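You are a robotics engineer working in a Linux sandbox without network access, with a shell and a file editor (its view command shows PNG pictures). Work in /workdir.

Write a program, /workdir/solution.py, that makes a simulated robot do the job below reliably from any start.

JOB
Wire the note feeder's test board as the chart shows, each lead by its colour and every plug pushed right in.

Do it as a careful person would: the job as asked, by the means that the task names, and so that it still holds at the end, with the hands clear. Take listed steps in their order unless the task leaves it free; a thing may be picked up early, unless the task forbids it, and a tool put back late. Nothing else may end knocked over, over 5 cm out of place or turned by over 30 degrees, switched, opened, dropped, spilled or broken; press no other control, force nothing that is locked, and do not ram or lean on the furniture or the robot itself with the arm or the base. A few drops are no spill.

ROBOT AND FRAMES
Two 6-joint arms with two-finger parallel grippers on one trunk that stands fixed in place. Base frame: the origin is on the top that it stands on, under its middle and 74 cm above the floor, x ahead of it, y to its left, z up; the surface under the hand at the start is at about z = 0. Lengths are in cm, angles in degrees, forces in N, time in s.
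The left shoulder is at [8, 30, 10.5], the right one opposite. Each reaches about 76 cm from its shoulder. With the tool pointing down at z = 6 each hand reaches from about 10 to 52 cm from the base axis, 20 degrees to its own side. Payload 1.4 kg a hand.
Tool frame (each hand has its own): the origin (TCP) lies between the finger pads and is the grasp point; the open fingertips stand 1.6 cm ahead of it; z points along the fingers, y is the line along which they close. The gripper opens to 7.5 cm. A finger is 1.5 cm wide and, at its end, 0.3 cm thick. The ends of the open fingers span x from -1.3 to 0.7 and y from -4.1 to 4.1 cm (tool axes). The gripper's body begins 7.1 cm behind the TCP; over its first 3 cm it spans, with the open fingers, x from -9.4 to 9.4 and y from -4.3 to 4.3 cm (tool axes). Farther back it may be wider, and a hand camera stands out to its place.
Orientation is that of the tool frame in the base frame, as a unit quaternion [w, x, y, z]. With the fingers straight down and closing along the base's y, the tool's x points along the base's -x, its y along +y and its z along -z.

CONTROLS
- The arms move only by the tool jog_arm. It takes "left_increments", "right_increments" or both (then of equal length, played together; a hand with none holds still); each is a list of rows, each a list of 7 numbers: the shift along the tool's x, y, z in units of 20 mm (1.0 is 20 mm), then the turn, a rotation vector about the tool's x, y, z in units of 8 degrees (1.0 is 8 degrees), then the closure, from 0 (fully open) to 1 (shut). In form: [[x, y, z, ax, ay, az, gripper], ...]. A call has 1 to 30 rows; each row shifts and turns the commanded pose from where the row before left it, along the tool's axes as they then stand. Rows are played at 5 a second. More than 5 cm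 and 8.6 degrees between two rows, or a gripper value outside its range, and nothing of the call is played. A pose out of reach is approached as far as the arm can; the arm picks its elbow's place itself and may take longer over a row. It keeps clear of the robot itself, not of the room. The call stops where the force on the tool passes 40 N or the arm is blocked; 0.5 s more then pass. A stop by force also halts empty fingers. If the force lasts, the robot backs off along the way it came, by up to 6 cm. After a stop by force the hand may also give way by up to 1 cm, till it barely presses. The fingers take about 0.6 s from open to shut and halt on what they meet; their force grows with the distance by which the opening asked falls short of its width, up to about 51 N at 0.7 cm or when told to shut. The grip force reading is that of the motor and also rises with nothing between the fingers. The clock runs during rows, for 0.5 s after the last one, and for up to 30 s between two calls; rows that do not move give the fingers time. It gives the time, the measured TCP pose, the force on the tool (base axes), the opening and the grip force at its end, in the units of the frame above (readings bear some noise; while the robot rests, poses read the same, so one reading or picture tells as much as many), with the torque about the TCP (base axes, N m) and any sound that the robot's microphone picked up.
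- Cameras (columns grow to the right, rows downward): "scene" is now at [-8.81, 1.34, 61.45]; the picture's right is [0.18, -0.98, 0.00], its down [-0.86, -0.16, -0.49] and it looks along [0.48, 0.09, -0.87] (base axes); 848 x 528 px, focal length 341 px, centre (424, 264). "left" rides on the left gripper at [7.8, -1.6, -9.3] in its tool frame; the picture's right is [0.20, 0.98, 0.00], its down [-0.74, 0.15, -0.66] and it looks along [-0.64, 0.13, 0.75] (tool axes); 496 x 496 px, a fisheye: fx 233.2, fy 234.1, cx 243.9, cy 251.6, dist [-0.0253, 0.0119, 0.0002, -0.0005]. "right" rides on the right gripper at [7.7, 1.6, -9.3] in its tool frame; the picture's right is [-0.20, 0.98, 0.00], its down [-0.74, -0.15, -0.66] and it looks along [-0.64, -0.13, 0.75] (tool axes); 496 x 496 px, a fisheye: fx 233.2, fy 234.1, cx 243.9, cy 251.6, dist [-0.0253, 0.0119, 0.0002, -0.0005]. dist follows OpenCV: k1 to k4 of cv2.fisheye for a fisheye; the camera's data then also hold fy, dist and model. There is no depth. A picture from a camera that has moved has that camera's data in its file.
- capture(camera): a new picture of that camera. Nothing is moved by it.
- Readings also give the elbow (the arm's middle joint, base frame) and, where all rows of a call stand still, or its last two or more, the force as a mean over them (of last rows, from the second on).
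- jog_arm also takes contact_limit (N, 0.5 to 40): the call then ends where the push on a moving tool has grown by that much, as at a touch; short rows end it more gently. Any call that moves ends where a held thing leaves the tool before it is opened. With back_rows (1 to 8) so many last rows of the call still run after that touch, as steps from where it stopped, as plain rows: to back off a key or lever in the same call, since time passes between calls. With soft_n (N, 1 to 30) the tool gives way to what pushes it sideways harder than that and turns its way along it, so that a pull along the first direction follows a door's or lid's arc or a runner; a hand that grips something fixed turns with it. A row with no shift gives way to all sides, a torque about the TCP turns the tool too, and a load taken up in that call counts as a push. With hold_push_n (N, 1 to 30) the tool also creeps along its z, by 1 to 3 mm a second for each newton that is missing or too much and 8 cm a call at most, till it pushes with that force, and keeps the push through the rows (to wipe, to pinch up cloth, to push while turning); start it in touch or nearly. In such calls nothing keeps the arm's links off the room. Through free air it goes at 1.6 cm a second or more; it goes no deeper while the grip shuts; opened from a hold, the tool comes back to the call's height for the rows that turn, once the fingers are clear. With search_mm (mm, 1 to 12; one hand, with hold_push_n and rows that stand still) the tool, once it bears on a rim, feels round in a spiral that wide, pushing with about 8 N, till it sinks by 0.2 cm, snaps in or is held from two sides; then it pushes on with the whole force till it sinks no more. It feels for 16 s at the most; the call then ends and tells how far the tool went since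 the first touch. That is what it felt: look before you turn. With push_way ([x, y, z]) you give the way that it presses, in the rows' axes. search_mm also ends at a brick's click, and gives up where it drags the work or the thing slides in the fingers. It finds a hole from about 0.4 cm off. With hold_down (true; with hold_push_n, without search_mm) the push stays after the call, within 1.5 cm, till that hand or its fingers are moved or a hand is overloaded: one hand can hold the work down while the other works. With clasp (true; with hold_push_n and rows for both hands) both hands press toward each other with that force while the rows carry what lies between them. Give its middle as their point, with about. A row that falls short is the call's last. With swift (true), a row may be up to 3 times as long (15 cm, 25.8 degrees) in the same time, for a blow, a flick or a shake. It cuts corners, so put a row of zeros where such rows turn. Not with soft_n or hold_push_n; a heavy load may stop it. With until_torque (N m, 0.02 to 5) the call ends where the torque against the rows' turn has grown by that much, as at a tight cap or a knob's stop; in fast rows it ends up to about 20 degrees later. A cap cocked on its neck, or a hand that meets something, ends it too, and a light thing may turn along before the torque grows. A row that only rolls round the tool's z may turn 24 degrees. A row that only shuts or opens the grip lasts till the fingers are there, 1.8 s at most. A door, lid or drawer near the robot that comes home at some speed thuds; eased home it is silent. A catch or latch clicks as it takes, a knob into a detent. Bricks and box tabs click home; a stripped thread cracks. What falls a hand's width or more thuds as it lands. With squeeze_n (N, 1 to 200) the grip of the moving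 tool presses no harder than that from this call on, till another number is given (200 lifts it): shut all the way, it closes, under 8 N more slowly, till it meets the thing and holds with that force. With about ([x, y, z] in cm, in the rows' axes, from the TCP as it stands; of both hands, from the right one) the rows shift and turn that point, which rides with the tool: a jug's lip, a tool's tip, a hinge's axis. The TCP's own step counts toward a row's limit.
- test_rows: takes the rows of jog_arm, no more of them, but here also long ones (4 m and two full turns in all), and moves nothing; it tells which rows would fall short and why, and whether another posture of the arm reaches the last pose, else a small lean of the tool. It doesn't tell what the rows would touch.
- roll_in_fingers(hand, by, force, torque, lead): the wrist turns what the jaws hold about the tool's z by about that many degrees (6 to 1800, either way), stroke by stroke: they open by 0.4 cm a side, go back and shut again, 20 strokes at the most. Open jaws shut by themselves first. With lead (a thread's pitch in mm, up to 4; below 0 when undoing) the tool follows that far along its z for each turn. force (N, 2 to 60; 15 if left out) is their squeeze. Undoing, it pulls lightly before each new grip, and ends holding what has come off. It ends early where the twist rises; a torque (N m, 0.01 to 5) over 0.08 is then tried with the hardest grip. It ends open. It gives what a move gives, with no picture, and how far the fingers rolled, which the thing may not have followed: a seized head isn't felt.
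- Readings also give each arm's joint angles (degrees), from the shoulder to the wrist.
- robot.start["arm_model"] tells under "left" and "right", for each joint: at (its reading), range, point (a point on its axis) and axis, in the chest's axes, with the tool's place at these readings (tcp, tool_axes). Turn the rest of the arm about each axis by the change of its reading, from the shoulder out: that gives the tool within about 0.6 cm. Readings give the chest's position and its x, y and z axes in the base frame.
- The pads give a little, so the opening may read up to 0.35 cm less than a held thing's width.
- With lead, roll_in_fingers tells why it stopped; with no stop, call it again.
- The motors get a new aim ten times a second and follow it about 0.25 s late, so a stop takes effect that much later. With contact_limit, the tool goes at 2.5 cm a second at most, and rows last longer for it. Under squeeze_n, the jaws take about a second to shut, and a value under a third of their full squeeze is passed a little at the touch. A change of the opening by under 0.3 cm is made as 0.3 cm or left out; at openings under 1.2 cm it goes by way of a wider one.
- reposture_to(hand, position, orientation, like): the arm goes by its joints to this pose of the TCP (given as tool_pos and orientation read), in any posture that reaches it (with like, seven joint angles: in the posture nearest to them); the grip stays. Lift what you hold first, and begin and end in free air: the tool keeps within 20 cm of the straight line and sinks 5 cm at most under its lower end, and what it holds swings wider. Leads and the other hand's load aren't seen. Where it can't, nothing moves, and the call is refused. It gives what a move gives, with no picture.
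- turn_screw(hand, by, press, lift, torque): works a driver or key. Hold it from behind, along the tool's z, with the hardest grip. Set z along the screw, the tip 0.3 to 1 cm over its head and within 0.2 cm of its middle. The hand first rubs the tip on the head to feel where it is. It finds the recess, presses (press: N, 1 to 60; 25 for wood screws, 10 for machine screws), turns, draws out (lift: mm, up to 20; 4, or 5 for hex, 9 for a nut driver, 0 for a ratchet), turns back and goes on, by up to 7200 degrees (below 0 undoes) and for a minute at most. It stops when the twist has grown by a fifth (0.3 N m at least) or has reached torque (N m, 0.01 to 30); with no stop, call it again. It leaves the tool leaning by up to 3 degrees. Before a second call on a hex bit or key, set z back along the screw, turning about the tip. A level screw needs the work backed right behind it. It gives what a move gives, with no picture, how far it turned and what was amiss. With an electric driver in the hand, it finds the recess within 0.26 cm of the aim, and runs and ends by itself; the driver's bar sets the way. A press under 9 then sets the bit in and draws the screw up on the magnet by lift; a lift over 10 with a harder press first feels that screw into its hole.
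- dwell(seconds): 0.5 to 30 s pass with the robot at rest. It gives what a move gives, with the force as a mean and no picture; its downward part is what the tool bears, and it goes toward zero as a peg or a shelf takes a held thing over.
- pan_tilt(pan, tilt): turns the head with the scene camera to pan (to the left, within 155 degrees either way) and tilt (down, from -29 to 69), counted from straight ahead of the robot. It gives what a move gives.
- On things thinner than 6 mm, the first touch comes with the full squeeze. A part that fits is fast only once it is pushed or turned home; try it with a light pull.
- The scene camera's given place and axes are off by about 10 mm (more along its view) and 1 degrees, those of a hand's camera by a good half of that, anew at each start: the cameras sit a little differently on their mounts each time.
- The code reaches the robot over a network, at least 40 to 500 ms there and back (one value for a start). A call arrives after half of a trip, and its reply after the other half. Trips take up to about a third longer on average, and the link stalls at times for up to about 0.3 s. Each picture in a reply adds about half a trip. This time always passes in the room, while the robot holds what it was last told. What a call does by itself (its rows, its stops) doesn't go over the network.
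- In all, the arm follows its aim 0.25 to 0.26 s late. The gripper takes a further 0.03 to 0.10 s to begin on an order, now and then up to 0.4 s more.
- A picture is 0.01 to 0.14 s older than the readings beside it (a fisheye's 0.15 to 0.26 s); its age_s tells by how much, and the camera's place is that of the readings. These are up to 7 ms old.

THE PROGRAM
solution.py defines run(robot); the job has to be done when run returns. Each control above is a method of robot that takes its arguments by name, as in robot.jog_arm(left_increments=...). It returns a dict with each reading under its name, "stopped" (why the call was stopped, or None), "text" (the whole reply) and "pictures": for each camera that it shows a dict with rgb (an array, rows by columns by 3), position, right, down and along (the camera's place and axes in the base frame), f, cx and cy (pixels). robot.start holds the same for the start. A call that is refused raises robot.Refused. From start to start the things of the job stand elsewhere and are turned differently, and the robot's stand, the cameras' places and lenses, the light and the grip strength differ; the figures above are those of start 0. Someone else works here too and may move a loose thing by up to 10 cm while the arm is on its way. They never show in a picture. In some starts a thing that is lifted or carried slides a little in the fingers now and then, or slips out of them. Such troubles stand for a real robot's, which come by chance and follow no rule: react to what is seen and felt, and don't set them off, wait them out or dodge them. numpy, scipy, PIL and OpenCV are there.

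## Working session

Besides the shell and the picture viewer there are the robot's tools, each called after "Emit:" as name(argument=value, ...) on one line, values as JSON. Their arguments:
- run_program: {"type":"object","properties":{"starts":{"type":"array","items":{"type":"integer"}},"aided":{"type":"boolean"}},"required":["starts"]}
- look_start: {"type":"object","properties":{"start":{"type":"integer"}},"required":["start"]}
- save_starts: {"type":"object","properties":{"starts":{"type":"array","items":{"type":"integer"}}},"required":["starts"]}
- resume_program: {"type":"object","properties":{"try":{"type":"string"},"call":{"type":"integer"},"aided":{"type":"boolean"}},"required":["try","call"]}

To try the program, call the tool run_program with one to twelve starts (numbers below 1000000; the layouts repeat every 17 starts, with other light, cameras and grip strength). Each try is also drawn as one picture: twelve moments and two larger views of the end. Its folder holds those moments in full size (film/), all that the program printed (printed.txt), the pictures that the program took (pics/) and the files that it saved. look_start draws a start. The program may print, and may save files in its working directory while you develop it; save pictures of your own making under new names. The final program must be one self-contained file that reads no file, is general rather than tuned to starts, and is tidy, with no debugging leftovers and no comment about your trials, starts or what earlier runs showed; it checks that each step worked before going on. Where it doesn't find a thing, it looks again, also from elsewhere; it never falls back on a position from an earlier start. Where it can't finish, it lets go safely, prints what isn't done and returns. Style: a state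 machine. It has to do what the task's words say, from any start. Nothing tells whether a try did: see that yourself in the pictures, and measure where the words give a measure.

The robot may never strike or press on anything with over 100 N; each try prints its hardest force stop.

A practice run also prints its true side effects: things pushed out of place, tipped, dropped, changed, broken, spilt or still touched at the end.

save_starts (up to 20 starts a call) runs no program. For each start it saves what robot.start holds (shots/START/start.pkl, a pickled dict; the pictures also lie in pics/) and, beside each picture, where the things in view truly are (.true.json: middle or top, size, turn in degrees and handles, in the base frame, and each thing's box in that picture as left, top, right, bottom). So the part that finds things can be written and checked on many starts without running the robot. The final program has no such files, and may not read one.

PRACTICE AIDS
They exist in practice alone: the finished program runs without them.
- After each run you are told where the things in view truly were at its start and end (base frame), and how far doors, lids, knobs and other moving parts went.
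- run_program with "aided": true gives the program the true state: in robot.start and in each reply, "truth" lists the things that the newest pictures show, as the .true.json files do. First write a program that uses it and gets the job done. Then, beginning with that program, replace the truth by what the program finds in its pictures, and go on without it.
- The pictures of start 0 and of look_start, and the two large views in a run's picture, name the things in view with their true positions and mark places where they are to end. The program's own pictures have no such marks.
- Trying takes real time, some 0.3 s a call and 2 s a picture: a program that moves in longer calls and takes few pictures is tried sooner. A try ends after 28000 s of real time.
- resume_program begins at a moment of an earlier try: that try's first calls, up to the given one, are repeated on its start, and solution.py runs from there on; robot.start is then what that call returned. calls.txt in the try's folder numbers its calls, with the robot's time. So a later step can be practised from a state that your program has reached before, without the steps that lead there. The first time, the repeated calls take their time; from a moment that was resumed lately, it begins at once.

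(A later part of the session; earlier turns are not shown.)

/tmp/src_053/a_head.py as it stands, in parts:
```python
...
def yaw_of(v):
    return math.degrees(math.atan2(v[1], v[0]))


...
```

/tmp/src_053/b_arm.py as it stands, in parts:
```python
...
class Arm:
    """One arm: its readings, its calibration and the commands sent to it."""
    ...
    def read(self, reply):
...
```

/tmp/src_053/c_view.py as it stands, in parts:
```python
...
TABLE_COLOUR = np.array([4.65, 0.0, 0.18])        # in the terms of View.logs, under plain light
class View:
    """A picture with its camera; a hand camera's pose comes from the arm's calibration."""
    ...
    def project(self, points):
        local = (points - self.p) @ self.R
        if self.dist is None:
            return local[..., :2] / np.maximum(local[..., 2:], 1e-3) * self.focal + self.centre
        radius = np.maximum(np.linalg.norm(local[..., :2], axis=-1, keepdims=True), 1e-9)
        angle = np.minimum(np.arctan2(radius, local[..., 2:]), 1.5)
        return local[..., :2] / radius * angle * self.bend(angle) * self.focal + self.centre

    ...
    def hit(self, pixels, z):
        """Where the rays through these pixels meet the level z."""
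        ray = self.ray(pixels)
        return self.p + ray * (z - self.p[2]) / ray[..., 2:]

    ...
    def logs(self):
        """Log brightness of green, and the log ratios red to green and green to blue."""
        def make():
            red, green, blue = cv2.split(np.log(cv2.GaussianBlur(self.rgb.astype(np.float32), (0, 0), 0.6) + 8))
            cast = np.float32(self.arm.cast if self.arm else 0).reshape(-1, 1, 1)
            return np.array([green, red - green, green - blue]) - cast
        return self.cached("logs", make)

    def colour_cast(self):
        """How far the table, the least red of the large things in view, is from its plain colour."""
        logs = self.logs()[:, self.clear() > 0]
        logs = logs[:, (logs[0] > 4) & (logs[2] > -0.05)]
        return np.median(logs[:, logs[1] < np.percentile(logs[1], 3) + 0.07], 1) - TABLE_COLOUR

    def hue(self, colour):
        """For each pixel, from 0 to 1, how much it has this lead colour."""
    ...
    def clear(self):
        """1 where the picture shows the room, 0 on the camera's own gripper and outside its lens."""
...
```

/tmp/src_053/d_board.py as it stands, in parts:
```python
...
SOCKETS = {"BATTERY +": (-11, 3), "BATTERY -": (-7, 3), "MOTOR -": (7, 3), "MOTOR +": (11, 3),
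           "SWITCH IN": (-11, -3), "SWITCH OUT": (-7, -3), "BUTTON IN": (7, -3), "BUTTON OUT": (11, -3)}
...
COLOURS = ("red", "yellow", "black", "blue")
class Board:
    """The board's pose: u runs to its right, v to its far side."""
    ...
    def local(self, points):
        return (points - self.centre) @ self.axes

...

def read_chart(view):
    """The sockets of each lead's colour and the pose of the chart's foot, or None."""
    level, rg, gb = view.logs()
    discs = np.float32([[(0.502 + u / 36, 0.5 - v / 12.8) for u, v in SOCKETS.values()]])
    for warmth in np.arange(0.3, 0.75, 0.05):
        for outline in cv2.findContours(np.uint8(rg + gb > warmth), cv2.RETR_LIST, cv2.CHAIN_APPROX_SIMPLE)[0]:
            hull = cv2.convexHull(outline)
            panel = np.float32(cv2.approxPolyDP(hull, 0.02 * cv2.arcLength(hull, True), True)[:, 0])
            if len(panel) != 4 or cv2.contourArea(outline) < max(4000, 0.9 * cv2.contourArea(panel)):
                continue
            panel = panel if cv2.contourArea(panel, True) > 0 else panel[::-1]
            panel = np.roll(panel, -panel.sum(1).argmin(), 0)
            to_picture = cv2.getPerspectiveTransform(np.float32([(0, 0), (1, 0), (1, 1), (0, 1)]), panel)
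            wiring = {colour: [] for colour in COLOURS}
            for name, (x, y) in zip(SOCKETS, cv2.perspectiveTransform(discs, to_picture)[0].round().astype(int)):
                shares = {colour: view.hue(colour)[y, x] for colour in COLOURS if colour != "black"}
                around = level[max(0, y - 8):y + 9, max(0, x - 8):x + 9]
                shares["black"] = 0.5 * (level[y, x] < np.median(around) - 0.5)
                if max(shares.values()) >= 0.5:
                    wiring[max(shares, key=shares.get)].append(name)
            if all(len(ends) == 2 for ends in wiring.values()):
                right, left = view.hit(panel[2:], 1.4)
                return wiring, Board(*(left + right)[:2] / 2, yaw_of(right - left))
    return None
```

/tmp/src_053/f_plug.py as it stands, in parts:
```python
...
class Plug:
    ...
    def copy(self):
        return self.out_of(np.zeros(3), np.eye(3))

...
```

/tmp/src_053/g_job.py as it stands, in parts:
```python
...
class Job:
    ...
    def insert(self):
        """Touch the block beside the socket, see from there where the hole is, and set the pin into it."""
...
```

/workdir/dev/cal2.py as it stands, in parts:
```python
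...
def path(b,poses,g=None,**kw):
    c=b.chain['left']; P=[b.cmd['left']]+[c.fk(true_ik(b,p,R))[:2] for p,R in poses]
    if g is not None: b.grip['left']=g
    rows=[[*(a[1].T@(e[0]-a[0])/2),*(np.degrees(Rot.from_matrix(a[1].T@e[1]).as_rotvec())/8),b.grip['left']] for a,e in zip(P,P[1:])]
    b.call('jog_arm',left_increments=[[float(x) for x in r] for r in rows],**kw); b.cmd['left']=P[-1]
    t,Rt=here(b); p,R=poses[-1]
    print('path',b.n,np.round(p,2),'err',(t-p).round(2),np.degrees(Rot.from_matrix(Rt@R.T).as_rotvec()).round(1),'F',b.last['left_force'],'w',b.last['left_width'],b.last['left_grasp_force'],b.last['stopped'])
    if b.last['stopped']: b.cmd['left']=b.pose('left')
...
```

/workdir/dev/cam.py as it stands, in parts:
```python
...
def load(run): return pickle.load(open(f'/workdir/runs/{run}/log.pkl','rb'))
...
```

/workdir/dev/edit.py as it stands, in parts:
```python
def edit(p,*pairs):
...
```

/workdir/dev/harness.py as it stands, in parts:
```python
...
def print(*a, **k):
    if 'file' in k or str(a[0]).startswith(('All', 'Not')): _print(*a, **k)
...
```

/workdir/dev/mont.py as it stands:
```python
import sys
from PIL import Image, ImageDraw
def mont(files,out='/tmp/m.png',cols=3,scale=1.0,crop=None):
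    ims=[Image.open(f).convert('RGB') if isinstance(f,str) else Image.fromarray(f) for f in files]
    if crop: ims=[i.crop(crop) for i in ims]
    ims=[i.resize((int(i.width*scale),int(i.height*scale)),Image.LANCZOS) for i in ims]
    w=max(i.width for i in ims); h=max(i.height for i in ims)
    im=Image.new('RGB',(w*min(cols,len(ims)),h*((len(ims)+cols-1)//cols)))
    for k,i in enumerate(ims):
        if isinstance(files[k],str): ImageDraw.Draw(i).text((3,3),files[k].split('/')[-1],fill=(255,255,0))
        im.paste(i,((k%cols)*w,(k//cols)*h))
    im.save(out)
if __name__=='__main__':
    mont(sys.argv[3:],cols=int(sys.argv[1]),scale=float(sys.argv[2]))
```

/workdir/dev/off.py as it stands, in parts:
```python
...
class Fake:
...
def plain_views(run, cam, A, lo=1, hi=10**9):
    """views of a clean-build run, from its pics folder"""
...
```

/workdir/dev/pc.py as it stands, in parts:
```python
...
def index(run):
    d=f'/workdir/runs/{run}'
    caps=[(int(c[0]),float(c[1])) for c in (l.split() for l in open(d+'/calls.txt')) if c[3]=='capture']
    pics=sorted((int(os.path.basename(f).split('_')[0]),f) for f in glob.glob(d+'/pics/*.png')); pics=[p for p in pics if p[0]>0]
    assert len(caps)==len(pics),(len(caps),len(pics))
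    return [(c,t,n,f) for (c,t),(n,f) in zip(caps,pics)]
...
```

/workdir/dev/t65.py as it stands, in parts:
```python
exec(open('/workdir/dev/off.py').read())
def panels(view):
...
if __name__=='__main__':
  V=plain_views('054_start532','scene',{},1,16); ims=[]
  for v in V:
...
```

View /tmp/m.png

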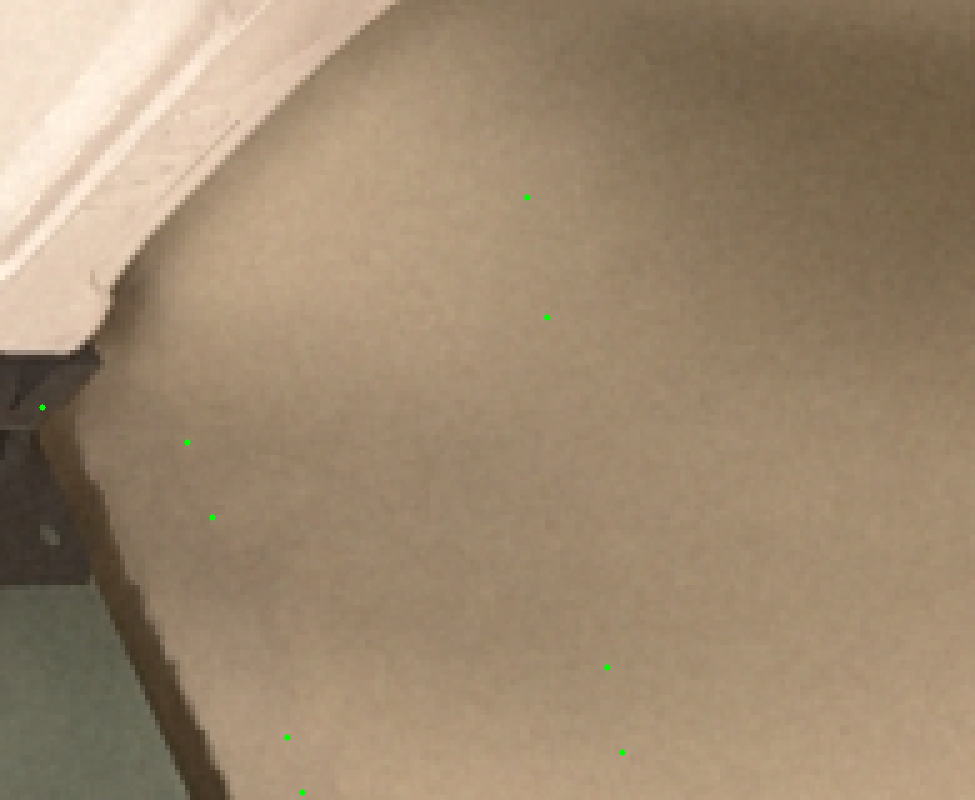

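```bash
cd /workdir; cat > dev/t66.py <<'E'
exec(open('/workdir/dev/off.py').read())
V=plain_views('054_start532','scene',{},1,16); ims=[]
for v,c in ((V[1],(388,165)),(V[3],(293,208))):
    level, rg, gb = v.logs()
    crop=lambda a: cv2.resize(a[c[1]-95:c[1]+95,c[0]-110:c[0]+110],None,fx=2,fy=2,interpolation=cv2.INTER_NEAREST)
    g=lambda a: np.repeat(np.uint8(np.clip(a,0,1)*255)[...,None],3,2)
    ims+=[crop(v.rgb),crop(g((rg+gb)/0.8)),crop(g(v.rgb[...,2]/255.))]
mont(ims,cols=3,scale=1,out='/tmp/m.png')
E
python3 dev/t66.py; ls runs | sed 's/.*start//' | sort -un | wc -l; ls shots | wc -l
```

```text
92
45
```

View /tmp/m.png

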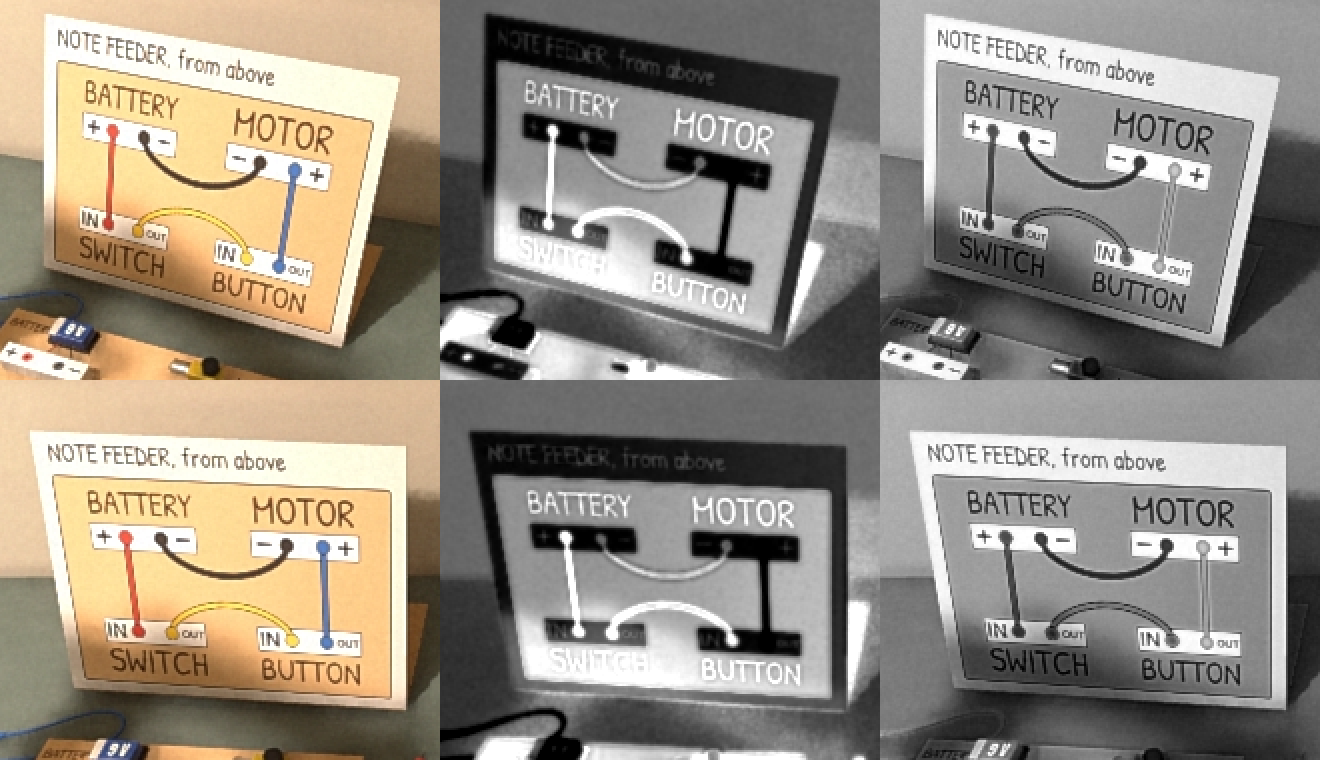

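```bash
cd /workdir; cat > dev/t67.py <<'E'
exec(open('/workdir/dev/off.py').read())
old_chart=read_chart
def panels(view):
    level, rg, gb = view.logs()
    contrast = level - gb - cv2.GaussianBlur(level - gb, (0, 0), 4)
    for mask in [contrast < -step for step in STEPS]:
        for contour in cv2.findContours(np.uint8(mask), cv2.RETR_LIST, cv2.CHAIN_APPROX_SIMPLE)[0]:
            if cv2.contourArea(contour) > 4000:
                hull = cv2.convexHull(contour)
                corners = np.float32(cv2.approxPolyDP(hull, 0.02 * cv2.arcLength(hull, True), True)[:, 0])
                if len(corners) == 4 and cv2.contourArea(contour) > 0.9 * cv2.contourArea(corners):
                    corners = corners if cv2.contourArea(corners, True) > 0 else corners[::-1]
                    yield np.roll(corners, -corners.sum(1).argmin(), 0)
STEPS=(0.03,0.06,0.015,0.1)
def new_chart(view):
    level = view.logs()[0]
    discs = np.float32([[(0.502 + u / 36, 0.5 - v / 12.8) for u, v in SOCKETS.values()]])
    for panel in panels(view):
        to_picture = cv2.getPerspectiveTransform(np.float32([(0, 0), (1, 0), (1, 1), (0, 1)]), panel)
        wiring = {colour: [] for colour in COLOURS}
        for name, (x, y) in zip(SOCKETS, cv2.perspectiveTransform(discs, to_picture)[0].round().astype(int)):
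            shares = {colour: view.hue(colour)[y, x] for colour in COLOURS if colour != "black"}
            around = level[max(0, y - 8):y + 9, max(0, x - 8):x + 9]
            shares["black"] = 0.25 * (level[y, x] < np.median(around) - 0.4)
            if max(shares.values()) >= 0.25:
                wiring[max(shares, key=shares.get)].append(name)
        if all(len(ends) == 2 for ends in wiring.values()):
            right, left = view.hit(panel[2:], 1.4)
            return wiring, Board(*(left + right)[:2] / 2, yaw_of(right - left))
W={'red':['BATTERY +','SWITCH IN'],'yellow':['SWITCH OUT','BUTTON IN'],'black':['BATTERY -','MOTOR -'],'blue':['MOTOR +','BUTTON OUT']}
def pictures():
    seen=set()
    for d in sorted(glob.glob('/workdir/runs/*'),reverse=True):
        s=d.split('start')[1]
        if s in seen: continue
        fs=[f for f in sorted(glob.glob(d+'/pics/*_scene.png')) if 0<int(os.path.basename(f).split('_')[0])<17]
        if fs: seen.add(s)
        for f in fs[:6]:
            p=json.load(open(f[:-3]+'json')); p['rgb']=cv2.imread(f)[...,::-1].copy(); yield s,os.path.basename(f)[:3],p
if __name__=='__main__':
  from collections import Counter
  C=Counter(); D=[]
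  for s,n,p in pictures():
    rgb=p['rgb']
    for tag,g in (('plain',(1,1,1)),('bright',(1.25,1.25,1.25)),('dark',(.6,.6,.6)),('warm',(1.1,1,.88)),('cool',(.9,1,1.12))):
        p['rgb']=np.uint8(np.clip(rgb*np.array(g),0,255)); v=View(p); a,b=old_chart(v),new_chart(v)
        for k,r in (('old',a),('new',b)): C[tag,k,'none' if r is None else 'ok' if r[0]==W else 'WRONG']+=1
        if tag=='plain' and b is None: print('new fails',s,n,'old',bool(a))
        if tag=='plain' and a and b: D.append([*a[1].local(b[1].centre)[:2],b[1].yaw-a[1].yaw])
  for k in sorted(C): print(k,C[k])
  D=np.array(D); print(D.mean(0),D.std(0),abs(D).max(0))
E
time python3 dev/t67.py
```

```text
new fails 542 005 old True
new fails 532 005 old False
new fails 532 007 old False
new fails 532 015 old False
new fails 520 005 old True
new fails 505 005 old True
new fails 411 005 old True
new fails 408 005 old True
new fails 405 005 old True
new fails 404 005 old False
new fails 404 007 old True
new fails 212 005 old True
new fails 4 005 old False
new fails 4 007 old True
new fails 3 005 old True
('bright', 'new', 'none') 17
('bright', 'new', 'ok') 85
('bright', 'old', 'none') 28
('bright', 'old', 'ok') 74
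('cool', 'new', 'none') 18
('cool', 'new', 'ok') 84
('cool', 'old', 'none') 15
('cool', 'old', 'ok') 87
('dark', 'new', 'none') 13
('dark', 'new', 'ok') 89
('dark', 'old', 'none') 17
('dark', 'old', 'ok') 85
('plain', 'new', 'none') 15
('plain', 'new', 'ok') 87
('plain', 'old', 'none') 10
('plain', 'old', 'ok') 92
('warm', 'new', 'none') 15
('warm', 'new', 'ok') 87
('warm', 'old', 'none') 24
('warm', 'old', 'ok') 78
[ 0.03 -0.   -0.11] [0.1  0.11 0.34] [0.31 0.34 1.21]
real	0m30.974s
user	0m28.726s
sys	0m2.562s
```

```bash
cd /workdir; cat > dev/t68.py <<'E'
exec(open('/workdir/dev/t67.py').read().split("if __name__")[0])
ims=[]
for s,n,p in pictures():
    v=View(p)
    if new_chart(v) is None and len(ims)<16:
        level, rg, gb = v.logs(); contrast = level - gb - cv2.GaussianBlur(level - gb, (0, 0), 4)
        c=v.project(np.array([58.,27,13])).astype(int); c=np.clip(c,(130,110),(700,400))
        im=v.rgb.copy()
        for q in panels(v): cv2.polylines(im,[q.astype(np.int32)],True,(0,255,0))
        crop=lambda a: cv2.resize(a[c[1]-105:c[1]+105,c[0]-125:c[0]+125],None,fx=1.3,fy=1.3,interpolation=cv2.INTER_NEAREST)
        ims+=[crop(im),crop(np.repeat(np.uint8(contrast<-0.03)[...,None]*255,3,2))]; print(s,n)
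mont(ims,cols=4,scale=1,out='/tmp/m.png')
E
python3 dev/t68.py
```

```text
542 005
532 005
532 007
532 015
520 005
505 005
411 005
408 005
```

View /tmp/m.png

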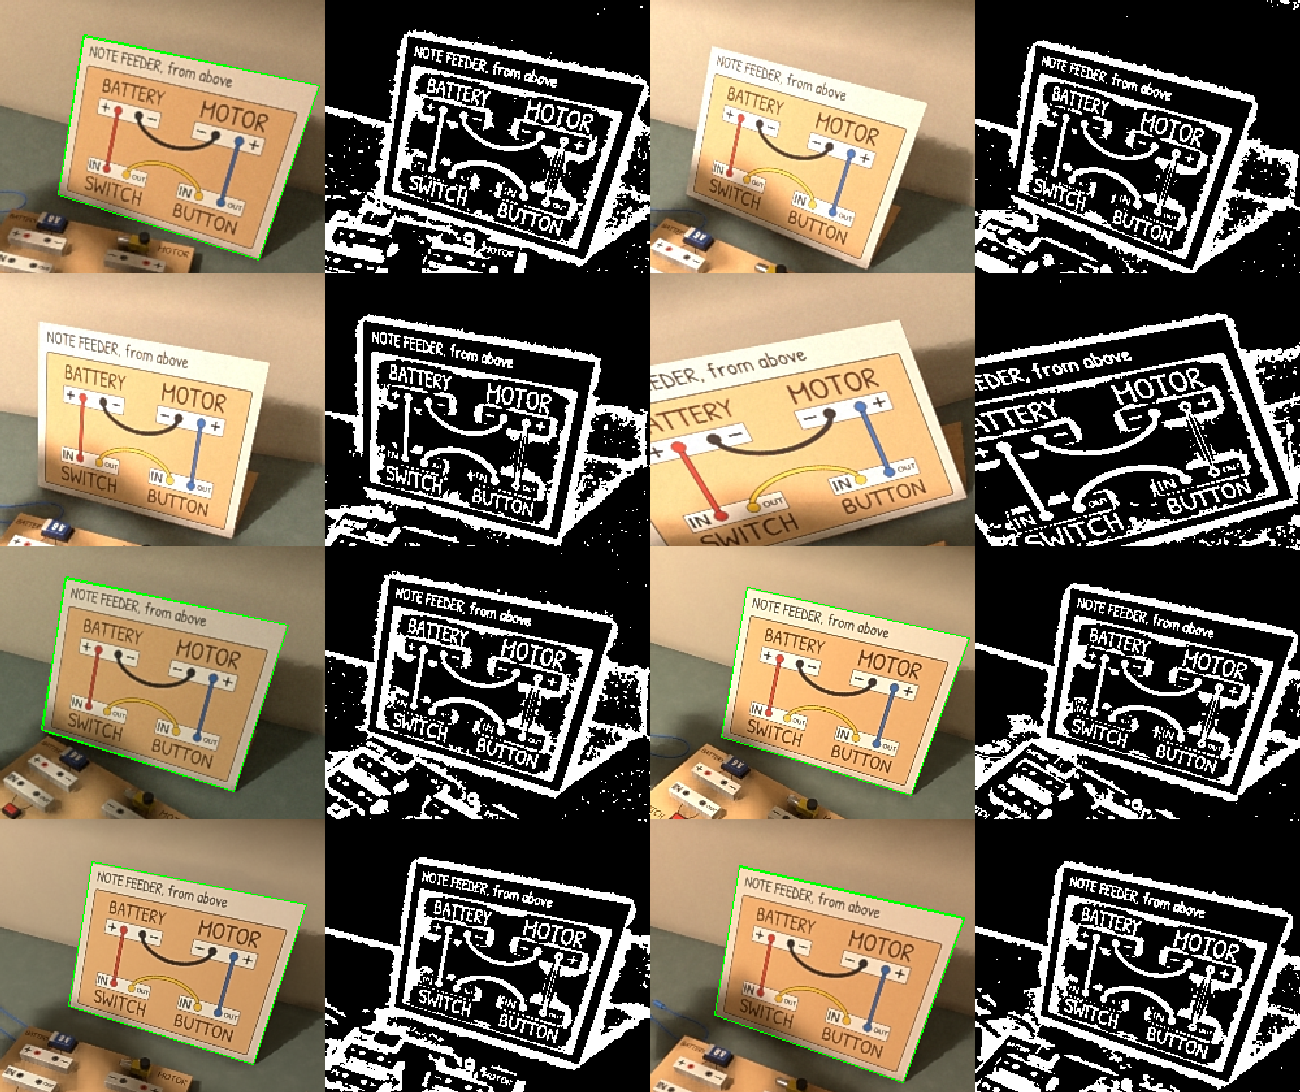

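```bash
cd /workdir; python3 - <<'E'
import re
s=open('dev/t67.py').read()
a=s.index('def panels'); b=s.index('def new_chart')
s=s[:a]+'''def panels(view):
    level, _, gb = view.logs()
    for width, depth in itertools.product((2, 4), (0.03, 0.06, 0.015)):
        dark = np.uint8(level - gb < cv2.GaussianBlur(level - gb, (0, 0), width) - depth)
        for hull in map(cv2.convexHull, cv2.findContours(dark, cv2.RETR_LIST, cv2.CHAIN_APPROX_SIMPLE)[0]):
            if cv2.contourArea(hull) > 4000:
                corners = np.float32(cv2.approxPolyDP(hull, 0.02 * cv2.arcLength(hull, True), True)[:, 0])
                if len(corners) == 4 and cv2.contourArea(corners) > 0.94 * cv2.contourArea(hull):
                    corners = corners if cv2.contourArea(corners, True) > 0 else corners[::-1]
                    yield np.roll(corners, -corners.sum(1).argmin(), 0)
'''+s[b:]
open('dev/t67.py','w').write(s)
E
time python3 dev/t67.py
```

```text
new fails 532 015 old False
('bright', 'new', 'none') 1
('bright', 'new', 'ok') 101
('bright', 'old', 'none') 28
('bright', 'old', 'ok') 74
('cool', 'new', 'none') 1
('cool', 'new', 'ok') 101
('cool', 'old', 'none') 15
('cool', 'old', 'ok') 87
('dark', 'new', 'none') 1
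('dark', 'new', 'ok') 101
('dark', 'old', 'none') 17
('dark', 'old', 'ok') 85
('plain', 'new', 'none') 1
('plain', 'new', 'ok') 101
('plain', 'old', 'none') 10
('plain', 'old', 'ok') 92
('warm', 'new', 'none') 1
('warm', 'new', 'ok') 101
('warm', 'old', 'none') 24
('warm', 'old', 'ok') 78
[-0.08  0.27 -0.44] [0.18 0.18 0.54] [0.41 0.96 1.58]
real	0m26.979s
user	0m25.374s
sys	0m2.395s
```

```bash
cd /workdir; python3 - <<'E'
s=open('src/d_board.py').read()
a=s.index('def read_chart')
s=s[:a]+'''def panels(view):
    """The corners, clockwise from the top left, of each large four-sided frame that is dark in blue light."""
    level, _, gb = view.logs()
    blue = level - gb
    for width, depth in itertools.product((2, 4), (0.03, 0.06, 0.015)):
        dark = np.uint8(blue < cv2.GaussianBlur(blue, (0, 0), width) - depth)
        for hull in map(cv2.convexHull, cv2.findContours(dark, cv2.RETR_LIST, cv2.CHAIN_APPROX_SIMPLE)[0]):
            corners = np.float32(cv2.approxPolyDP(hull, 0.02 * cv2.arcLength(hull, True), True)[:, 0])
            if len(corners) == 4 and cv2.contourArea(corners) > max(4000, 0.94 * cv2.contourArea(hull)):
                corners = corners if cv2.contourArea(corners, True) > 0 else corners[::-1]
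                yield np.roll(corners, -corners.sum(1).argmin(), 0)


def read_chart(view):
    """The sockets of each lead's colour and the pose of the chart's foot, or None."""
    level = view.logs()[0]
    discs = np.float32([[(0.502 + u / 36, 0.5 - v / 12.8) for u, v in SOCKETS.values()]])
    for panel in panels(view):
        to_picture = cv2.getPerspectiveTransform(np.float32([(0, 0), (1, 0), (1, 1), (0, 1)]), panel)
        wiring = {colour: [] for colour in COLOURS}
        for name, (x, y) in zip(SOCKETS, cv2.perspectiveTransform(discs, to_picture)[0].round().astype(int)):
            shares = {colour: view.hue(colour)[y, x] for colour in COLOURS if colour != "black"}
            around = level[max(0, y - 8):y + 9, max(0, x - 8):x + 9]
            shares["black"] = 0.25 * (level[y, x] < np.median(around) - 0.4)
            if max(shares.values()) >= 0.25:
                wiring[max(shares, key=shares.get)].append(name)
        if all(len(ends) == 2 for ends in wiring.values()):
            right, left = view.hit(panel[2:], 1.65)
            return wiring, Board(*(left + right)[:2] / 2, yaw_of(right - left))
    return None


'''
open('src/d_board.py','w').write(s)
E
tail -c 300 /tmp/src_053/d_board.py | cat -A | tail -4; sed -i 's/^old_chart=read_chart/old_chart=read_chart/' dev/t67.py; python3 dev/t67.py | grep -E "old|\["
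```

```text
                return wiring, Board(*(left + right)[:2] / 2, yaw_of(right - left))$
    return None$
$
$
new fails 532 015 old False
('bright', 'old', 'none') 1
('bright', 'old', 'ok') 101
('cool', 'old', 'none') 1
('cool', 'old', 'ok') 101
('dark', 'old', 'none') 1
('dark', 'old', 'ok') 101
('plain', 'old', 'none') 1
('plain', 'old', 'ok') 101
('warm', 'old', 'none') 1
('warm', 'old', 'ok') 101
[-0.1   0.24 -0.  ] [0.02 0.02 0.  ] [0.14 0.27 0.  ]
```

Emit:
save_starts(starts=[600,601,602,603,604,605,606,607,608,609,610,611,612,613,614,615,616,617,618,619])

```text
shots/600: start.pkl, pics/000_scene.true.json, pics/000_right.true.json, pics/000_left.true.json
shots/601: start.pkl, pics/000_scene.true.json, pics/000_right.true.json, pics/000_left.true.json
shots/602: start.pkl, pics/000_scene.true.json, pics/000_right.true.json, pics/000_left.true.json
shots/603: start.pkl, pics/000_scene.true.json, pics/000_right.true.json, pics/000_left.true.json
shots/604: start.pkl, pics/000_scene.true.json, pics/000_right.true.json, pics/000_left.true.json
shots/605: start.pkl, pics/000_scene.true.json, pics/000_right.true.json, pics/000_left.true.json
shots/606: start.pkl, pics/000_scene.true.json, pics/000_right.true.json, pics/000_left.true.json
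shots/607: start.pkl, pics/000_scene.true.json, pics/000_right.true.json, pics/000_left.true.json
shots/608: start.pkl, pics/000_scene.true.json, pics/000_right.true.json, pics/000_left.true.json
shots/609: start.pkl, pics/000_scene.true.json, pics/000_right.true.json, pics/000_left.true.json
shots/610: start.pkl, pics/000_scene.true.json, pics/000_right.true.json, pics/000_left.true.json
shots/611: start.pkl, pics/000_scene.true.json, pics/000_right.true.json, pics/000_left.true.json
shots/612: start.pkl, pics/000_scene.true.json, pics/000_right.true.json, pics/000_left.true.json
shots/613: start.pkl, pics/000_scene.true.json, pics/000_right.true.json, pics/000_left.true.json
shots/614: start.pkl, pics/000_scene.true.json, pics/000_right.true.json, pics/000_left.true.json
shots/615: start.pkl, pics/000_scene.true.json, pics/000_right.true.json, pics/000_left.true.json
shots/616: start.pkl, pics/000_scene.true.json, pics/000_right.true.json, pics/000_left.true.json
shots/617: start.pkl, pics/000_scene.true.json, pics/000_right.true.json, pics/000_left.true.json
shots/618: start.pkl, pics/000_scene.true.json, pics/000_right.true.json, pics/000_left.true.json
shots/619: start.pkl, pics/000_scene.true.json, pics/000_right.true.json, pics/000_left.true.json
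```

Emit:
save_starts(starts=[620,621,622,623,624,625,626,627,628,629,630,631,632,633,634,635,636,637,638,639])

```text
shots/620: start.pkl, pics/000_scene.true.json, pics/000_right.true.json, pics/000_left.true.json
shots/621: start.pkl, pics/000_scene.true.json, pics/000_right.true.json, pics/000_left.true.json
shots/622: start.pkl, pics/000_scene.true.json, pics/000_right.true.json, pics/000_left.true.json
shots/623: start.pkl, pics/000_scene.true.json, pics/000_right.true.json, pics/000_left.true.json
shots/624: start.pkl, pics/000_scene.true.json, pics/000_right.true.json, pics/000_left.true.json
shots/625: start.pkl, pics/000_scene.true.json, pics/000_right.true.json, pics/000_left.true.json
shots/626: start.pkl, pics/000_scene.true.json, pics/000_right.true.json, pics/000_left.true.json
shots/627: start.pkl, pics/000_scene.true.json, pics/000_right.true.json, pics/000_left.true.json
shots/628: start.pkl, pics/000_scene.true.json, pics/000_right.true.json, pics/000_left.true.json
shots/629: start.pkl, pics/000_scene.true.json, pics/000_right.true.json, pics/000_left.true.json
shots/630: start.pkl, pics/000_scene.true.json, pics/000_right.true.json, pics/000_left.true.json
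shots/631: start.pkl, pics/000_scene.true.json, pics/000_right.true.json, pics/000_left.true.json
shots/632: start.pkl, pics/000_scene.true.json, pics/000_right.true.json, pics/000_left.true.json
shots/633: start.pkl, pics/000_scene.true.json, pics/000_right.true.json, pics/000_left.true.json
shots/634: start.pkl, pics/000_scene.true.json, pics/000_right.true.json, pics/000_left.true.json
shots/635: start.pkl, pics/000_scene.true.json, pics/000_right.true.json, pics/000_left.true.json
shots/636: start.pkl, pics/000_scene.true.json, pics/000_right.true.json, pics/000_left.true.json
shots/637: start.pkl, pics/000_scene.true.json, pics/000_right.true.json, pics/000_left.true.json
shots/638: start.pkl, pics/000_scene.true.json, pics/000_right.true.json, pics/000_left.true.json
shots/639: start.pkl, pics/000_scene.true.json, pics/000_right.true.json, pics/000_left.true.json
```

Emit:
save_starts(starts=[640,641,642,643,644,645,646,647,648,649,650,651,652,653,654,655,656,657,658,659])

```text
shots/640: start.pkl, pics/000_scene.true.json, pics/000_right.true.json, pics/000_left.true.json
shots/641: start.pkl, pics/000_scene.true.json, pics/000_right.true.json, pics/000_left.true.json
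shots/642: start.pkl, pics/000_scene.true.json, pics/000_right.true.json, pics/000_left.true.json
shots/643: start.pkl, pics/000_scene.true.json, pics/000_right.true.json, pics/000_left.true.json
shots/644: start.pkl, pics/000_scene.true.json, pics/000_right.true.json, pics/000_left.true.json
shots/645: start.pkl, pics/000_scene.true.json, pics/000_right.true.json, pics/000_left.true.json
shots/646: start.pkl, pics/000_scene.true.json, pics/000_right.true.json, pics/000_left.true.json
shots/647: start.pkl, pics/000_scene.true.json, pics/000_right.true.json, pics/000_left.true.json
shots/648: start.pkl, pics/000_scene.true.json, pics/000_right.true.json, pics/000_left.true.json
shots/649: start.pkl, pics/000_scene.true.json, pics/000_right.true.json, pics/000_left.true.json
shots/650: start.pkl, pics/000_scene.true.json, pics/000_right.true.json, pics/000_left.true.json
shots/651: start.pkl, pics/000_scene.true.json, pics/000_right.true.json, pics/000_left.true.json
shots/652: start.pkl, pics/000_scene.true.json, pics/000_right.true.json, pics/000_left.true.json
shots/653: start.pkl, pics/000_scene.true.json, pics/000_right.true.json, pics/000_left.true.json
shots/654: start.pkl, pics/000_scene.true.json, pics/000_right.true.json, pics/000_left.true.json
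shots/655: start.pkl, pics/000_scene.true.json, pics/000_right.true.json, pics/000_left.true.json
shots/656: start.pkl, pics/000_scene.true.json, pics/000_right.true.json, pics/000_left.true.json
shots/657: start.pkl, pics/000_scene.true.json, pics/000_right.true.json, pics/000_left.true.json
shots/658: start.pkl, pics/000_scene.true.json, pics/000_right.true.json, pics/000_left.true.json
shots/659: start.pkl, pics/000_scene.true.json, pics/000_right.true.json, pics/000_left.true.json
```

Emit:
save_starts(starts=[660,661,662,663,664,665,666,667,668,669,670,671,672,673,674,675,676,677,678,679])

```text
shots/660: start.pkl, pics/000_scene.true.json, pics/000_right.true.json, pics/000_left.true.json
shots/661: start.pkl, pics/000_scene.true.json, pics/000_right.true.json, pics/000_left.true.json
shots/662: start.pkl, pics/000_scene.true.json, pics/000_right.true.json, pics/000_left.true.json
shots/663: start.pkl, pics/000_scene.true.json, pics/000_right.true.json, pics/000_left.true.json
shots/664: start.pkl, pics/000_scene.true.json, pics/000_right.true.json, pics/000_left.true.json
shots/665: start.pkl, pics/000_scene.true.json, pics/000_right.true.json, pics/000_left.true.json
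shots/666: start.pkl, pics/000_scene.true.json, pics/000_right.true.json, pics/000_left.true.json
shots/667: start.pkl, pics/000_scene.true.json, pics/000_right.true.json, pics/000_left.true.json
shots/668: start.pkl, pics/000_scene.true.json, pics/000_right.true.json, pics/000_left.true.json
shots/669: start.pkl, pics/000_scene.true.json, pics/000_right.true.json, pics/000_left.true.json
shots/670: start.pkl, pics/000_scene.true.json, pics/000_right.true.json, pics/000_left.true.json
shots/671: start.pkl, pics/000_scene.true.json, pics/000_right.true.json, pics/000_left.true.json
shots/672: start.pkl, pics/000_scene.true.json, pics/000_right.true.json, pics/000_left.true.json
shots/673: start.pkl, pics/000_scene.true.json, pics/000_right.true.json, pics/000_left.true.json
shots/674: start.pkl, pics/000_scene.true.json, pics/000_right.true.json, pics/000_left.true.json
shots/675: start.pkl, pics/000_scene.true.json, pics/000_right.true.json, pics/000_left.true.json
shots/676: start.pkl, pics/000_scene.true.json, pics/000_right.true.json, pics/000_left.true.json
shots/677: start.pkl, pics/000_scene.true.json, pics/000_right.true.json, pics/000_left.true.json
shots/678: start.pkl, pics/000_scene.true.json, pics/000_right.true.json, pics/000_left.true.json
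shots/679: start.pkl, pics/000_scene.true.json, pics/000_right.true.json, pics/000_left.true.json
```

Emit:
save_starts(starts=[680,681,682,683,684,685,686,687,688,689,690,691,692,693,694,695,696,697,698,699])

```text
shots/680: start.pkl, pics/000_scene.true.json, pics/000_right.true.json, pics/000_left.true.json
shots/681: start.pkl, pics/000_scene.true.json, pics/000_right.true.json, pics/000_left.true.json
shots/682: start.pkl, pics/000_scene.true.json, pics/000_right.true.json, pics/000_left.true.json
shots/683: start.pkl, pics/000_scene.true.json, pics/000_right.true.json, pics/000_left.true.json
shots/684: start.pkl, pics/000_scene.true.json, pics/000_right.true.json, pics/000_left.true.json
shots/685: start.pkl, pics/000_scene.true.json, pics/000_right.true.json, pics/000_left.true.json
shots/686: start.pkl, pics/000_scene.true.json, pics/000_right.true.json, pics/000_left.true.json
shots/687: start.pkl, pics/000_scene.true.json, pics/000_right.true.json, pics/000_left.true.json
shots/688: start.pkl, pics/000_scene.true.json, pics/000_right.true.json, pics/000_left.true.json
shots/689: start.pkl, pics/000_scene.true.json, pics/000_right.true.json, pics/000_left.true.json
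shots/690: start.pkl, pics/000_scene.true.json, pics/000_right.true.json, pics/000_left.true.json
shots/691: start.pkl, pics/000_scene.true.json, pics/000_right.true.json, pics/000_left.true.json
shots/692: start.pkl, pics/000_scene.true.json, pics/000_right.true.json, pics/000_left.true.json
shots/693: start.pkl, pics/000_scene.true.json, pics/000_right.true.json, pics/000_left.true.json
shots/694: start.pkl, pics/000_scene.true.json, pics/000_right.true.json, pics/000_left.true.json
shots/695: start.pkl, pics/000_scene.true.json, pics/000_right.true.json, pics/000_left.true.json
shots/696: start.pkl, pics/000_scene.true.json, pics/000_right.true.json, pics/000_left.true.json
shots/697: start.pkl, pics/000_scene.true.json, pics/000_right.true.json, pics/000_left.true.json
shots/698: start.pkl, pics/000_scene.true.json, pics/000_right.true.json, pics/000_left.true.json
shots/699: start.pkl, pics/000_scene.true.json, pics/000_right.true.json, pics/000_left.true.json
```

```bash
cd /workdir; cat > dev/t69.py <<'E'
exec(open('/workdir/dev/off.py').read())
def stats(start):
    rob=Fake(start); L,R=Arm(rob,'left'),Arm(rob,'right'); v=View(start['pictures']['left'],L)
    g=v.rgb[...,1].astype(np.float32); m=v.clear()>0
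    hp=np.abs(g-cv2.GaussianBlur(g,(0,0),1.0))[m]
    sat=(v.rgb.max(2)[m]>=254).mean()
    return [*L.cast,*R.cast,np.median(hp),np.percentile(hp,99),sat,np.median(start['pictures']['scene']['rgb'][...,1])]
names='L.level L.rg L.gb R.level R.rg R.gb noise sharp sat scene'.split()
new={s:stats(pickle.load(open(f'/workdir/shots/{s}/start.pkl','rb'))) for s in range(600,700)}
old={}
for d in sorted(glob.glob('/workdir/runs/*'),reverse=True):
    s=int(d.split('start')[1])
    if s in old or s<100: continue
    if os.path.exists(d+'/pics/000_left.png') and os.path.exists(d+'/pics/000_right.png') and os.path.exists(d+'/pics/000_scene.png'):
        st=pickle.load(open('/workdir/shots/600/start.pkl','rb'))
        if os.path.exists(d+'/log.pkl'):
            r=pickle.load(open(d+'/log.pkl','rb'))[0][2]
            if r['time']>0: continue
        for c in ('left','right','scene'): st['pictures'][c]['rgb']=cv2.imread(f'{d}/pics/000_{c}.png')[...,::-1].copy()
        old[s]=stats(st)
N,O=np.array(list(new.values())),np.array(list(old.values())); ks=np.array(list(new)); ko=np.array(list(old))
print(len(old))
for i,n in enumerate(names):
    o=N[:,i].argsort(); print('%8s'%n,'run before %.2f..%.2f (%d,%d)'%(O[:,i].min(),O[:,i].max(),ko[O[:,i].argmin()],ko[O[:,i].argmax()]),'| new low',[(int(ks[j]),round(float(N[j,i]),2)) for j in o[:3]],'high',[(int(ks[j]),round(float(N[j,i]),2)) for j in o[-3:]])
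E
python3 dev/t69.py
```

```text
75
 L.level run before -0.21..0.85 (513,402) | new low [(614, -0.19), (669, -0.13), (636, -0.12)] high [(690, 0.32), (611, 0.35), (678, 0.4)]
    L.rg run before -0.04..0.06 (511,537) | new low [(652, -0.06), (651, -0.05), (689, -0.05)] high [(663, 0.09), (633, 0.09), (673, 0.1)]
    L.gb run before -0.05..0.06 (541,404) | new low [(622, -0.08), (690, -0.06), (656, -0.05)] high [(627, 0.06), (638, 0.07), (673, 0.07)]
 R.level run before -0.13..0.40 (206,527) | new low [(668, -0.53), (638, -0.14), (614, -0.11)] high [(611, 0.35), (689, 0.37), (629, 0.4)]
    R.rg run before -0.05..0.09 (499,520) | new low [(644, -0.04), (684, -0.04), (666, -0.03)] high [(640, 0.07), (697, 0.08), (681, 0.1)]
    R.gb run before -0.07..0.10 (526,521) | new low [(656, -0.06), (666, -0.05), (608, -0.05)] high [(686, 0.05), (633, 0.05), (697, 0.05)]
   noise run before 0.58..1.73 (529,401) | new low [(600, 0.57), (628, 0.58), (615, 0.59)] high [(675, 1.7), (679, 1.71), (689, 1.72)]
   sharp run before 12.30..42.62 (205,525) | new low [(672, 12.35), (635, 13.25), (644, 13.59)] high [(692, 41.05), (656, 43.99), (660, 44.08)]
     sat run before 0.00..0.38 (542,402) | new low [(603, 0.0), (602, 0.0), (607, 0.0)] high [(677, 0.24), (611, 0.25), (678, 0.35)]
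   scene run before 97.00..158.00 (306,212) | new low [(669, 98.0), (664, 99.0), (622, 102.0)] high [(649, 158.0), (641, 162.0), (615, 187.0)]
```

```bash
cd /workdir; cat > dev/t70.py <<'E'
exec(open('/workdir/dev/off.py').read())
ims=[]
for s,c in ((668,'right'),(673,'left'),(678,'left'),(614,'left'),(681,'right'),(622,'left'),(652,'left'),(633,'left'),(672,'left'),(663,'left')):
    st=pickle.load(open(f'/workdir/shots/{s}/start.pkl','rb')); a=Arm(Fake(st),c); v=View(st['pictures'][c]  ,a); a.cast=0*a.cast; v.cache={}
    L=v.logs(); ok=(v.clear()>0)&(L[0]>4)&(L[2]>-0.05); m=ok&(L[1]<np.percentile(L[1][ok],3)+0.07)
    im=v.rgb.copy(); e=cv2.morphologyEx(cv2.medianBlur(np.uint8(m),7),cv2.MORPH_GRADIENT,np.ones((3,3)))>0; im[e]=(255,0,255)
    im=np.ascontiguousarray(np.rot90(im,2)); cv2.putText(im,f'{s} {c}',(5,25),0,0.9,(255,255,0),2); ims.append(im)
mont(ims,cols=5,scale=0.55,out='/tmp/m.png')
ok=0
W={'red':['BATTERY +','SWITCH IN'],'yellow':['SWITCH OUT','BUTTON IN'],'black':['BATTERY -','MOTOR -'],'blue':['MOTOR +','BUTTON OUT']}
from collections import Counter
C=Counter()
for s in range(600,700):
    r=read_chart(View(pickle.load(open(f'/workdir/shots/{s}/start.pkl','rb'))['pictures']['scene'])); C['none' if r is None else r[0]==W]+=1
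print(C)
E
python3 dev/t70.py
```

```text
Counter({'none': 100})
```

View /tmp/m.png

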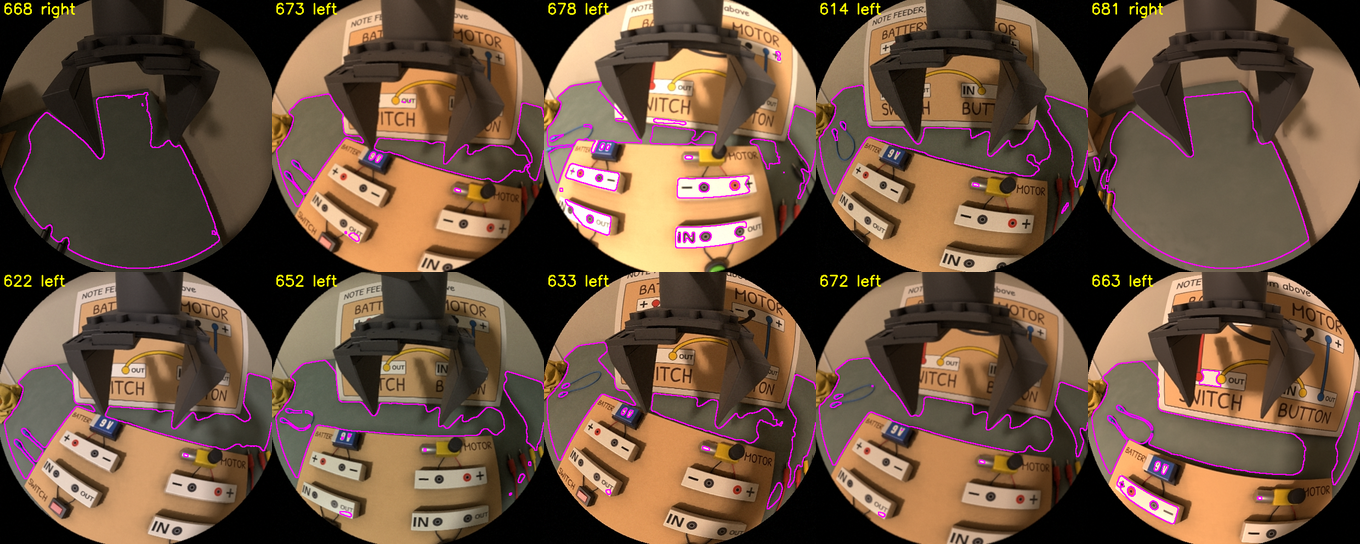

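```bash
cd /workdir; python3 - <<'E'
import sys
sys.path.insert(0,'/workdir/dev'); from edit import edit
edit('c_view.py',('''        logs = self.logs()[:, self.clear() > 0]
        logs = logs[:, (logs[0] > 4) & (logs[2] > -0.05)]
''','''        logs = self.logs()[:, (self.clear() > 0) & (self.rgb.max(2) < 245)]
        logs = logs[:, (logs[0] > min(4, np.median(logs[0]) - 0.4)) & (logs[2] > -0.05)]
'''))
E
python3 dev/t69.py | head -7; cat > /tmp/t.py <<'E'
exec(open('/workdir/dev/off.py').read())
new=View.colour_cast
def old(self):
    logs = self.logs()[:, self.clear() > 0]
    logs = logs[:, (logs[0] > 4) & (logs[2] > -0.05)]
    return np.median(logs[:, logs[1] < np.percentile(logs[1], 3) + 0.07], 1) - TABLE_COLOUR
for f in sorted(glob.glob('/workdir/shots/*/start.pkl')):
    st=pickle.load(open(f,'rb'))
    for c in ('left','right'):
        View.colour_cast=new; a=Arm(Fake(st),c).cast; View.colour_cast=old; b=Arm(Fake(st),c).cast
        if (abs(a-b)>(0.04,0.01,0.01)).any(): print(f.split('/')[-2],c,b,'->',a)
E
python3 /tmp/t.py
```

```text
75
 L.level run before -0.21..0.48 (513,402) | new low [(614, -0.19), (669, -0.13), (636, -0.13)] high [(654, 0.26), (677, 0.27), (678, 0.32)]
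    L.rg run before -0.04..0.06 (505,537) | new low [(652, -0.06), (651, -0.05), (689, -0.05)] high [(663, 0.09), (633, 0.09), (673, 0.1)]
    L.gb run before -0.05..0.06 (541,404) | new low [(622, -0.08), (690, -0.06), (658, -0.05)] high [(627, 0.06), (638, 0.07), (673, 0.07)]
 R.level run before -0.13..0.40 (206,527) | new low [(668, -0.53), (638, -0.14), (614, -0.11)] high [(611, 0.35), (689, 0.37), (629, 0.4)]
    R.rg run before -0.05..0.09 (499,520) | new low [(644, -0.04), (684, -0.04), (666, -0.03)] high [(640, 0.07), (697, 0.08), (681, 0.1)]
    R.gb run before -0.07..0.10 (526,521) | new low [(656, -0.06), (666, -0.05), (608, -0.05)] high [(686, 0.05), (633, 0.05), (697, 0.05)]Traceback (most recent call last):
  File "/tmp/t.py", line 1, in <module>
    exec(open('/workdir/dev/off.py').read())
    ~~~~^^^^^^^^^^^^^^^^^^^^^^^^^^^^^^^^^^^^
  File "<string>", line 5, in <module>
ModuleNotFoundError: No module named 'mont'
```

```bash
cd /workdir; cp /tmp/t.py dev/t71.py; python3 dev/t71.py; cat dev/pc.py | head -20; ls runs/054_start542/pics | grep -c left; grep -n "capture" runs/054_start542/calls.txt | awk '{print $1}' | cut -d: -f2 | tr '\n' ' '
```

```text
10 left [0.28 0.04 0.  ] -> [0.14 0.04 0.01]
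104 left [0.19 0.03 0.06] -> [0.11 0.02 0.06]
105 left [0.26 0.   0.01] -> [ 0.18 -0.    0.02]
110 left [ 0.31  0.02 -0.01] -> [ 0.23  0.02 -0.  ]
403 left [ 0.22 -0.01 -0.04] -> [ 0.18 -0.01 -0.04]
605 left [ 0.19 -0.02  0.  ] -> [ 0.1  -0.02  0.  ]
611 left [0.35 0.02 0.01] -> [0.23 0.02 0.01]
625 left [0.13 0.02 0.01] -> [0.08 0.02 0.01]
641 left [ 0.29  0.01 -0.01] -> [ 0.2   0.01 -0.01]
642 left [ 0.15 -0.01 -0.03] -> [ 0.1  -0.01 -0.03]
650 left [0.22 0.03 0.02] -> [0.13 0.03 0.02]
654 left [ 0.31 -0.02 -0.04] -> [ 0.26 -0.03 -0.04]
656 left [ 0.29 -0.04 -0.05] -> [ 0.16 -0.04 -0.05]
661 left [ 0.24  0.03 -0.01] -> [ 0.19  0.02 -0.01]
678 left [ 0.4   0.03 -0.  ] -> [0.32 0.04 0.01]
679 left [0.14 0.06 0.03] -> [0.06 0.06 0.03]
682 left [0.1  0.03 0.01] -> [0.05 0.03 0.01]
690 left [ 0.32 -0.01 -0.06] -> [ 0.17 -0.02 -0.06]
692 left [ 0.24  0.01 -0.  ] -> [0.18 0.01 0.  ]
693 left [0.21 0.02 0.06] -> [0.15 0.02 0.06]
"""pc.py run calls [-s scale -c cols -k crop]: pictures of these calls of a clean run"""
import sys,glob,os,argparse,numpy as np
from PIL import Image, ImageDraw
sys.path.insert(0,'/workdir/dev'); from mont import mont
def index(run):
    d=f'/workdir/runs/{run}'
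    caps=[(int(c[0]),float(c[1])) for c in (l.split() for l in open(d+'/calls.txt')) if c[3]=='capture']
    pics=sorted((int(os.path.basename(f).split('_')[0]),f) for f in glob.glob(d+'/pics/*.png')); pics=[p for p in pics if p[0]>0]
    assert len(caps)==len(pics),(len(caps),len(pics))
    return [(c,t,n,f) for (c,t),(n,f) in zip(caps,pics)]
if __name__=='__main__':
    ap=argparse.ArgumentParser(); ap.add_argument('run'); ap.add_argument('calls'); ap.add_argument('-c',type=int,default=4); ap.add_argument('-s',type=float,default=0.7); ap.add_argument('-k',default=None); ap.add_argument('-g',type=float,default=0.7); ap.add_argument('-m',default='left,right,scene'); ap.add_argument('-l',action='store_true')
    a=ap.parse_args(); want=set()
    for part in a.calls.split(','):
        lo,_,hi=part.partition('-'); want|=set(range(int(lo),int(hi or lo)+1))
    ims=[]; told=[]
    for c,t,n,f in index(a.run):
        cam=f.split('_')[-1][:-4]
        if c in want and cam in a.m:
            told.append(f'{c}@{t:.0f}{cam[0]}')
264
4 6 8 10 12 14 16 18 20 22 24 26 28 30 32 35 37 39 41 43 45 47 49 51 53 55 57 61 64 67 71 76 82 85 89 91 101 103 105 115 124 126 128 130 132 149 151 153 157 159 165 169 172 174 184 186 188 195 198 200 202 218 220 224 228 242 246 248 262 266 268 282 286 288 294 297 300 302 310 312 314 324 333 335 337 353 355 359 361 367 371 375 380 389 391 393 403 406 408 410 425 429 431 437 440 443 445 455 457 459 469 478 480 482 499 501 505 510 519 523 526 528 535 537 539 549 553 555 557 573 577 581 587 595 598 600 610 612 615 625 633 635 637 639 641 658 660 664 666 674 677 680 684 692 694 696 703 707 709 711 
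```

```bash
cd /workdir; python3 dev/pc.py 054_start542 218-297 -c 5 -s 0.54
```

```text
218@440l 220@444l 224@451l 228@457l 242@484l 246@491l 248@494l 262@521l 266@528l 268@530l 282@558l 286@565l 288@567l 294@574l 297@580l
```

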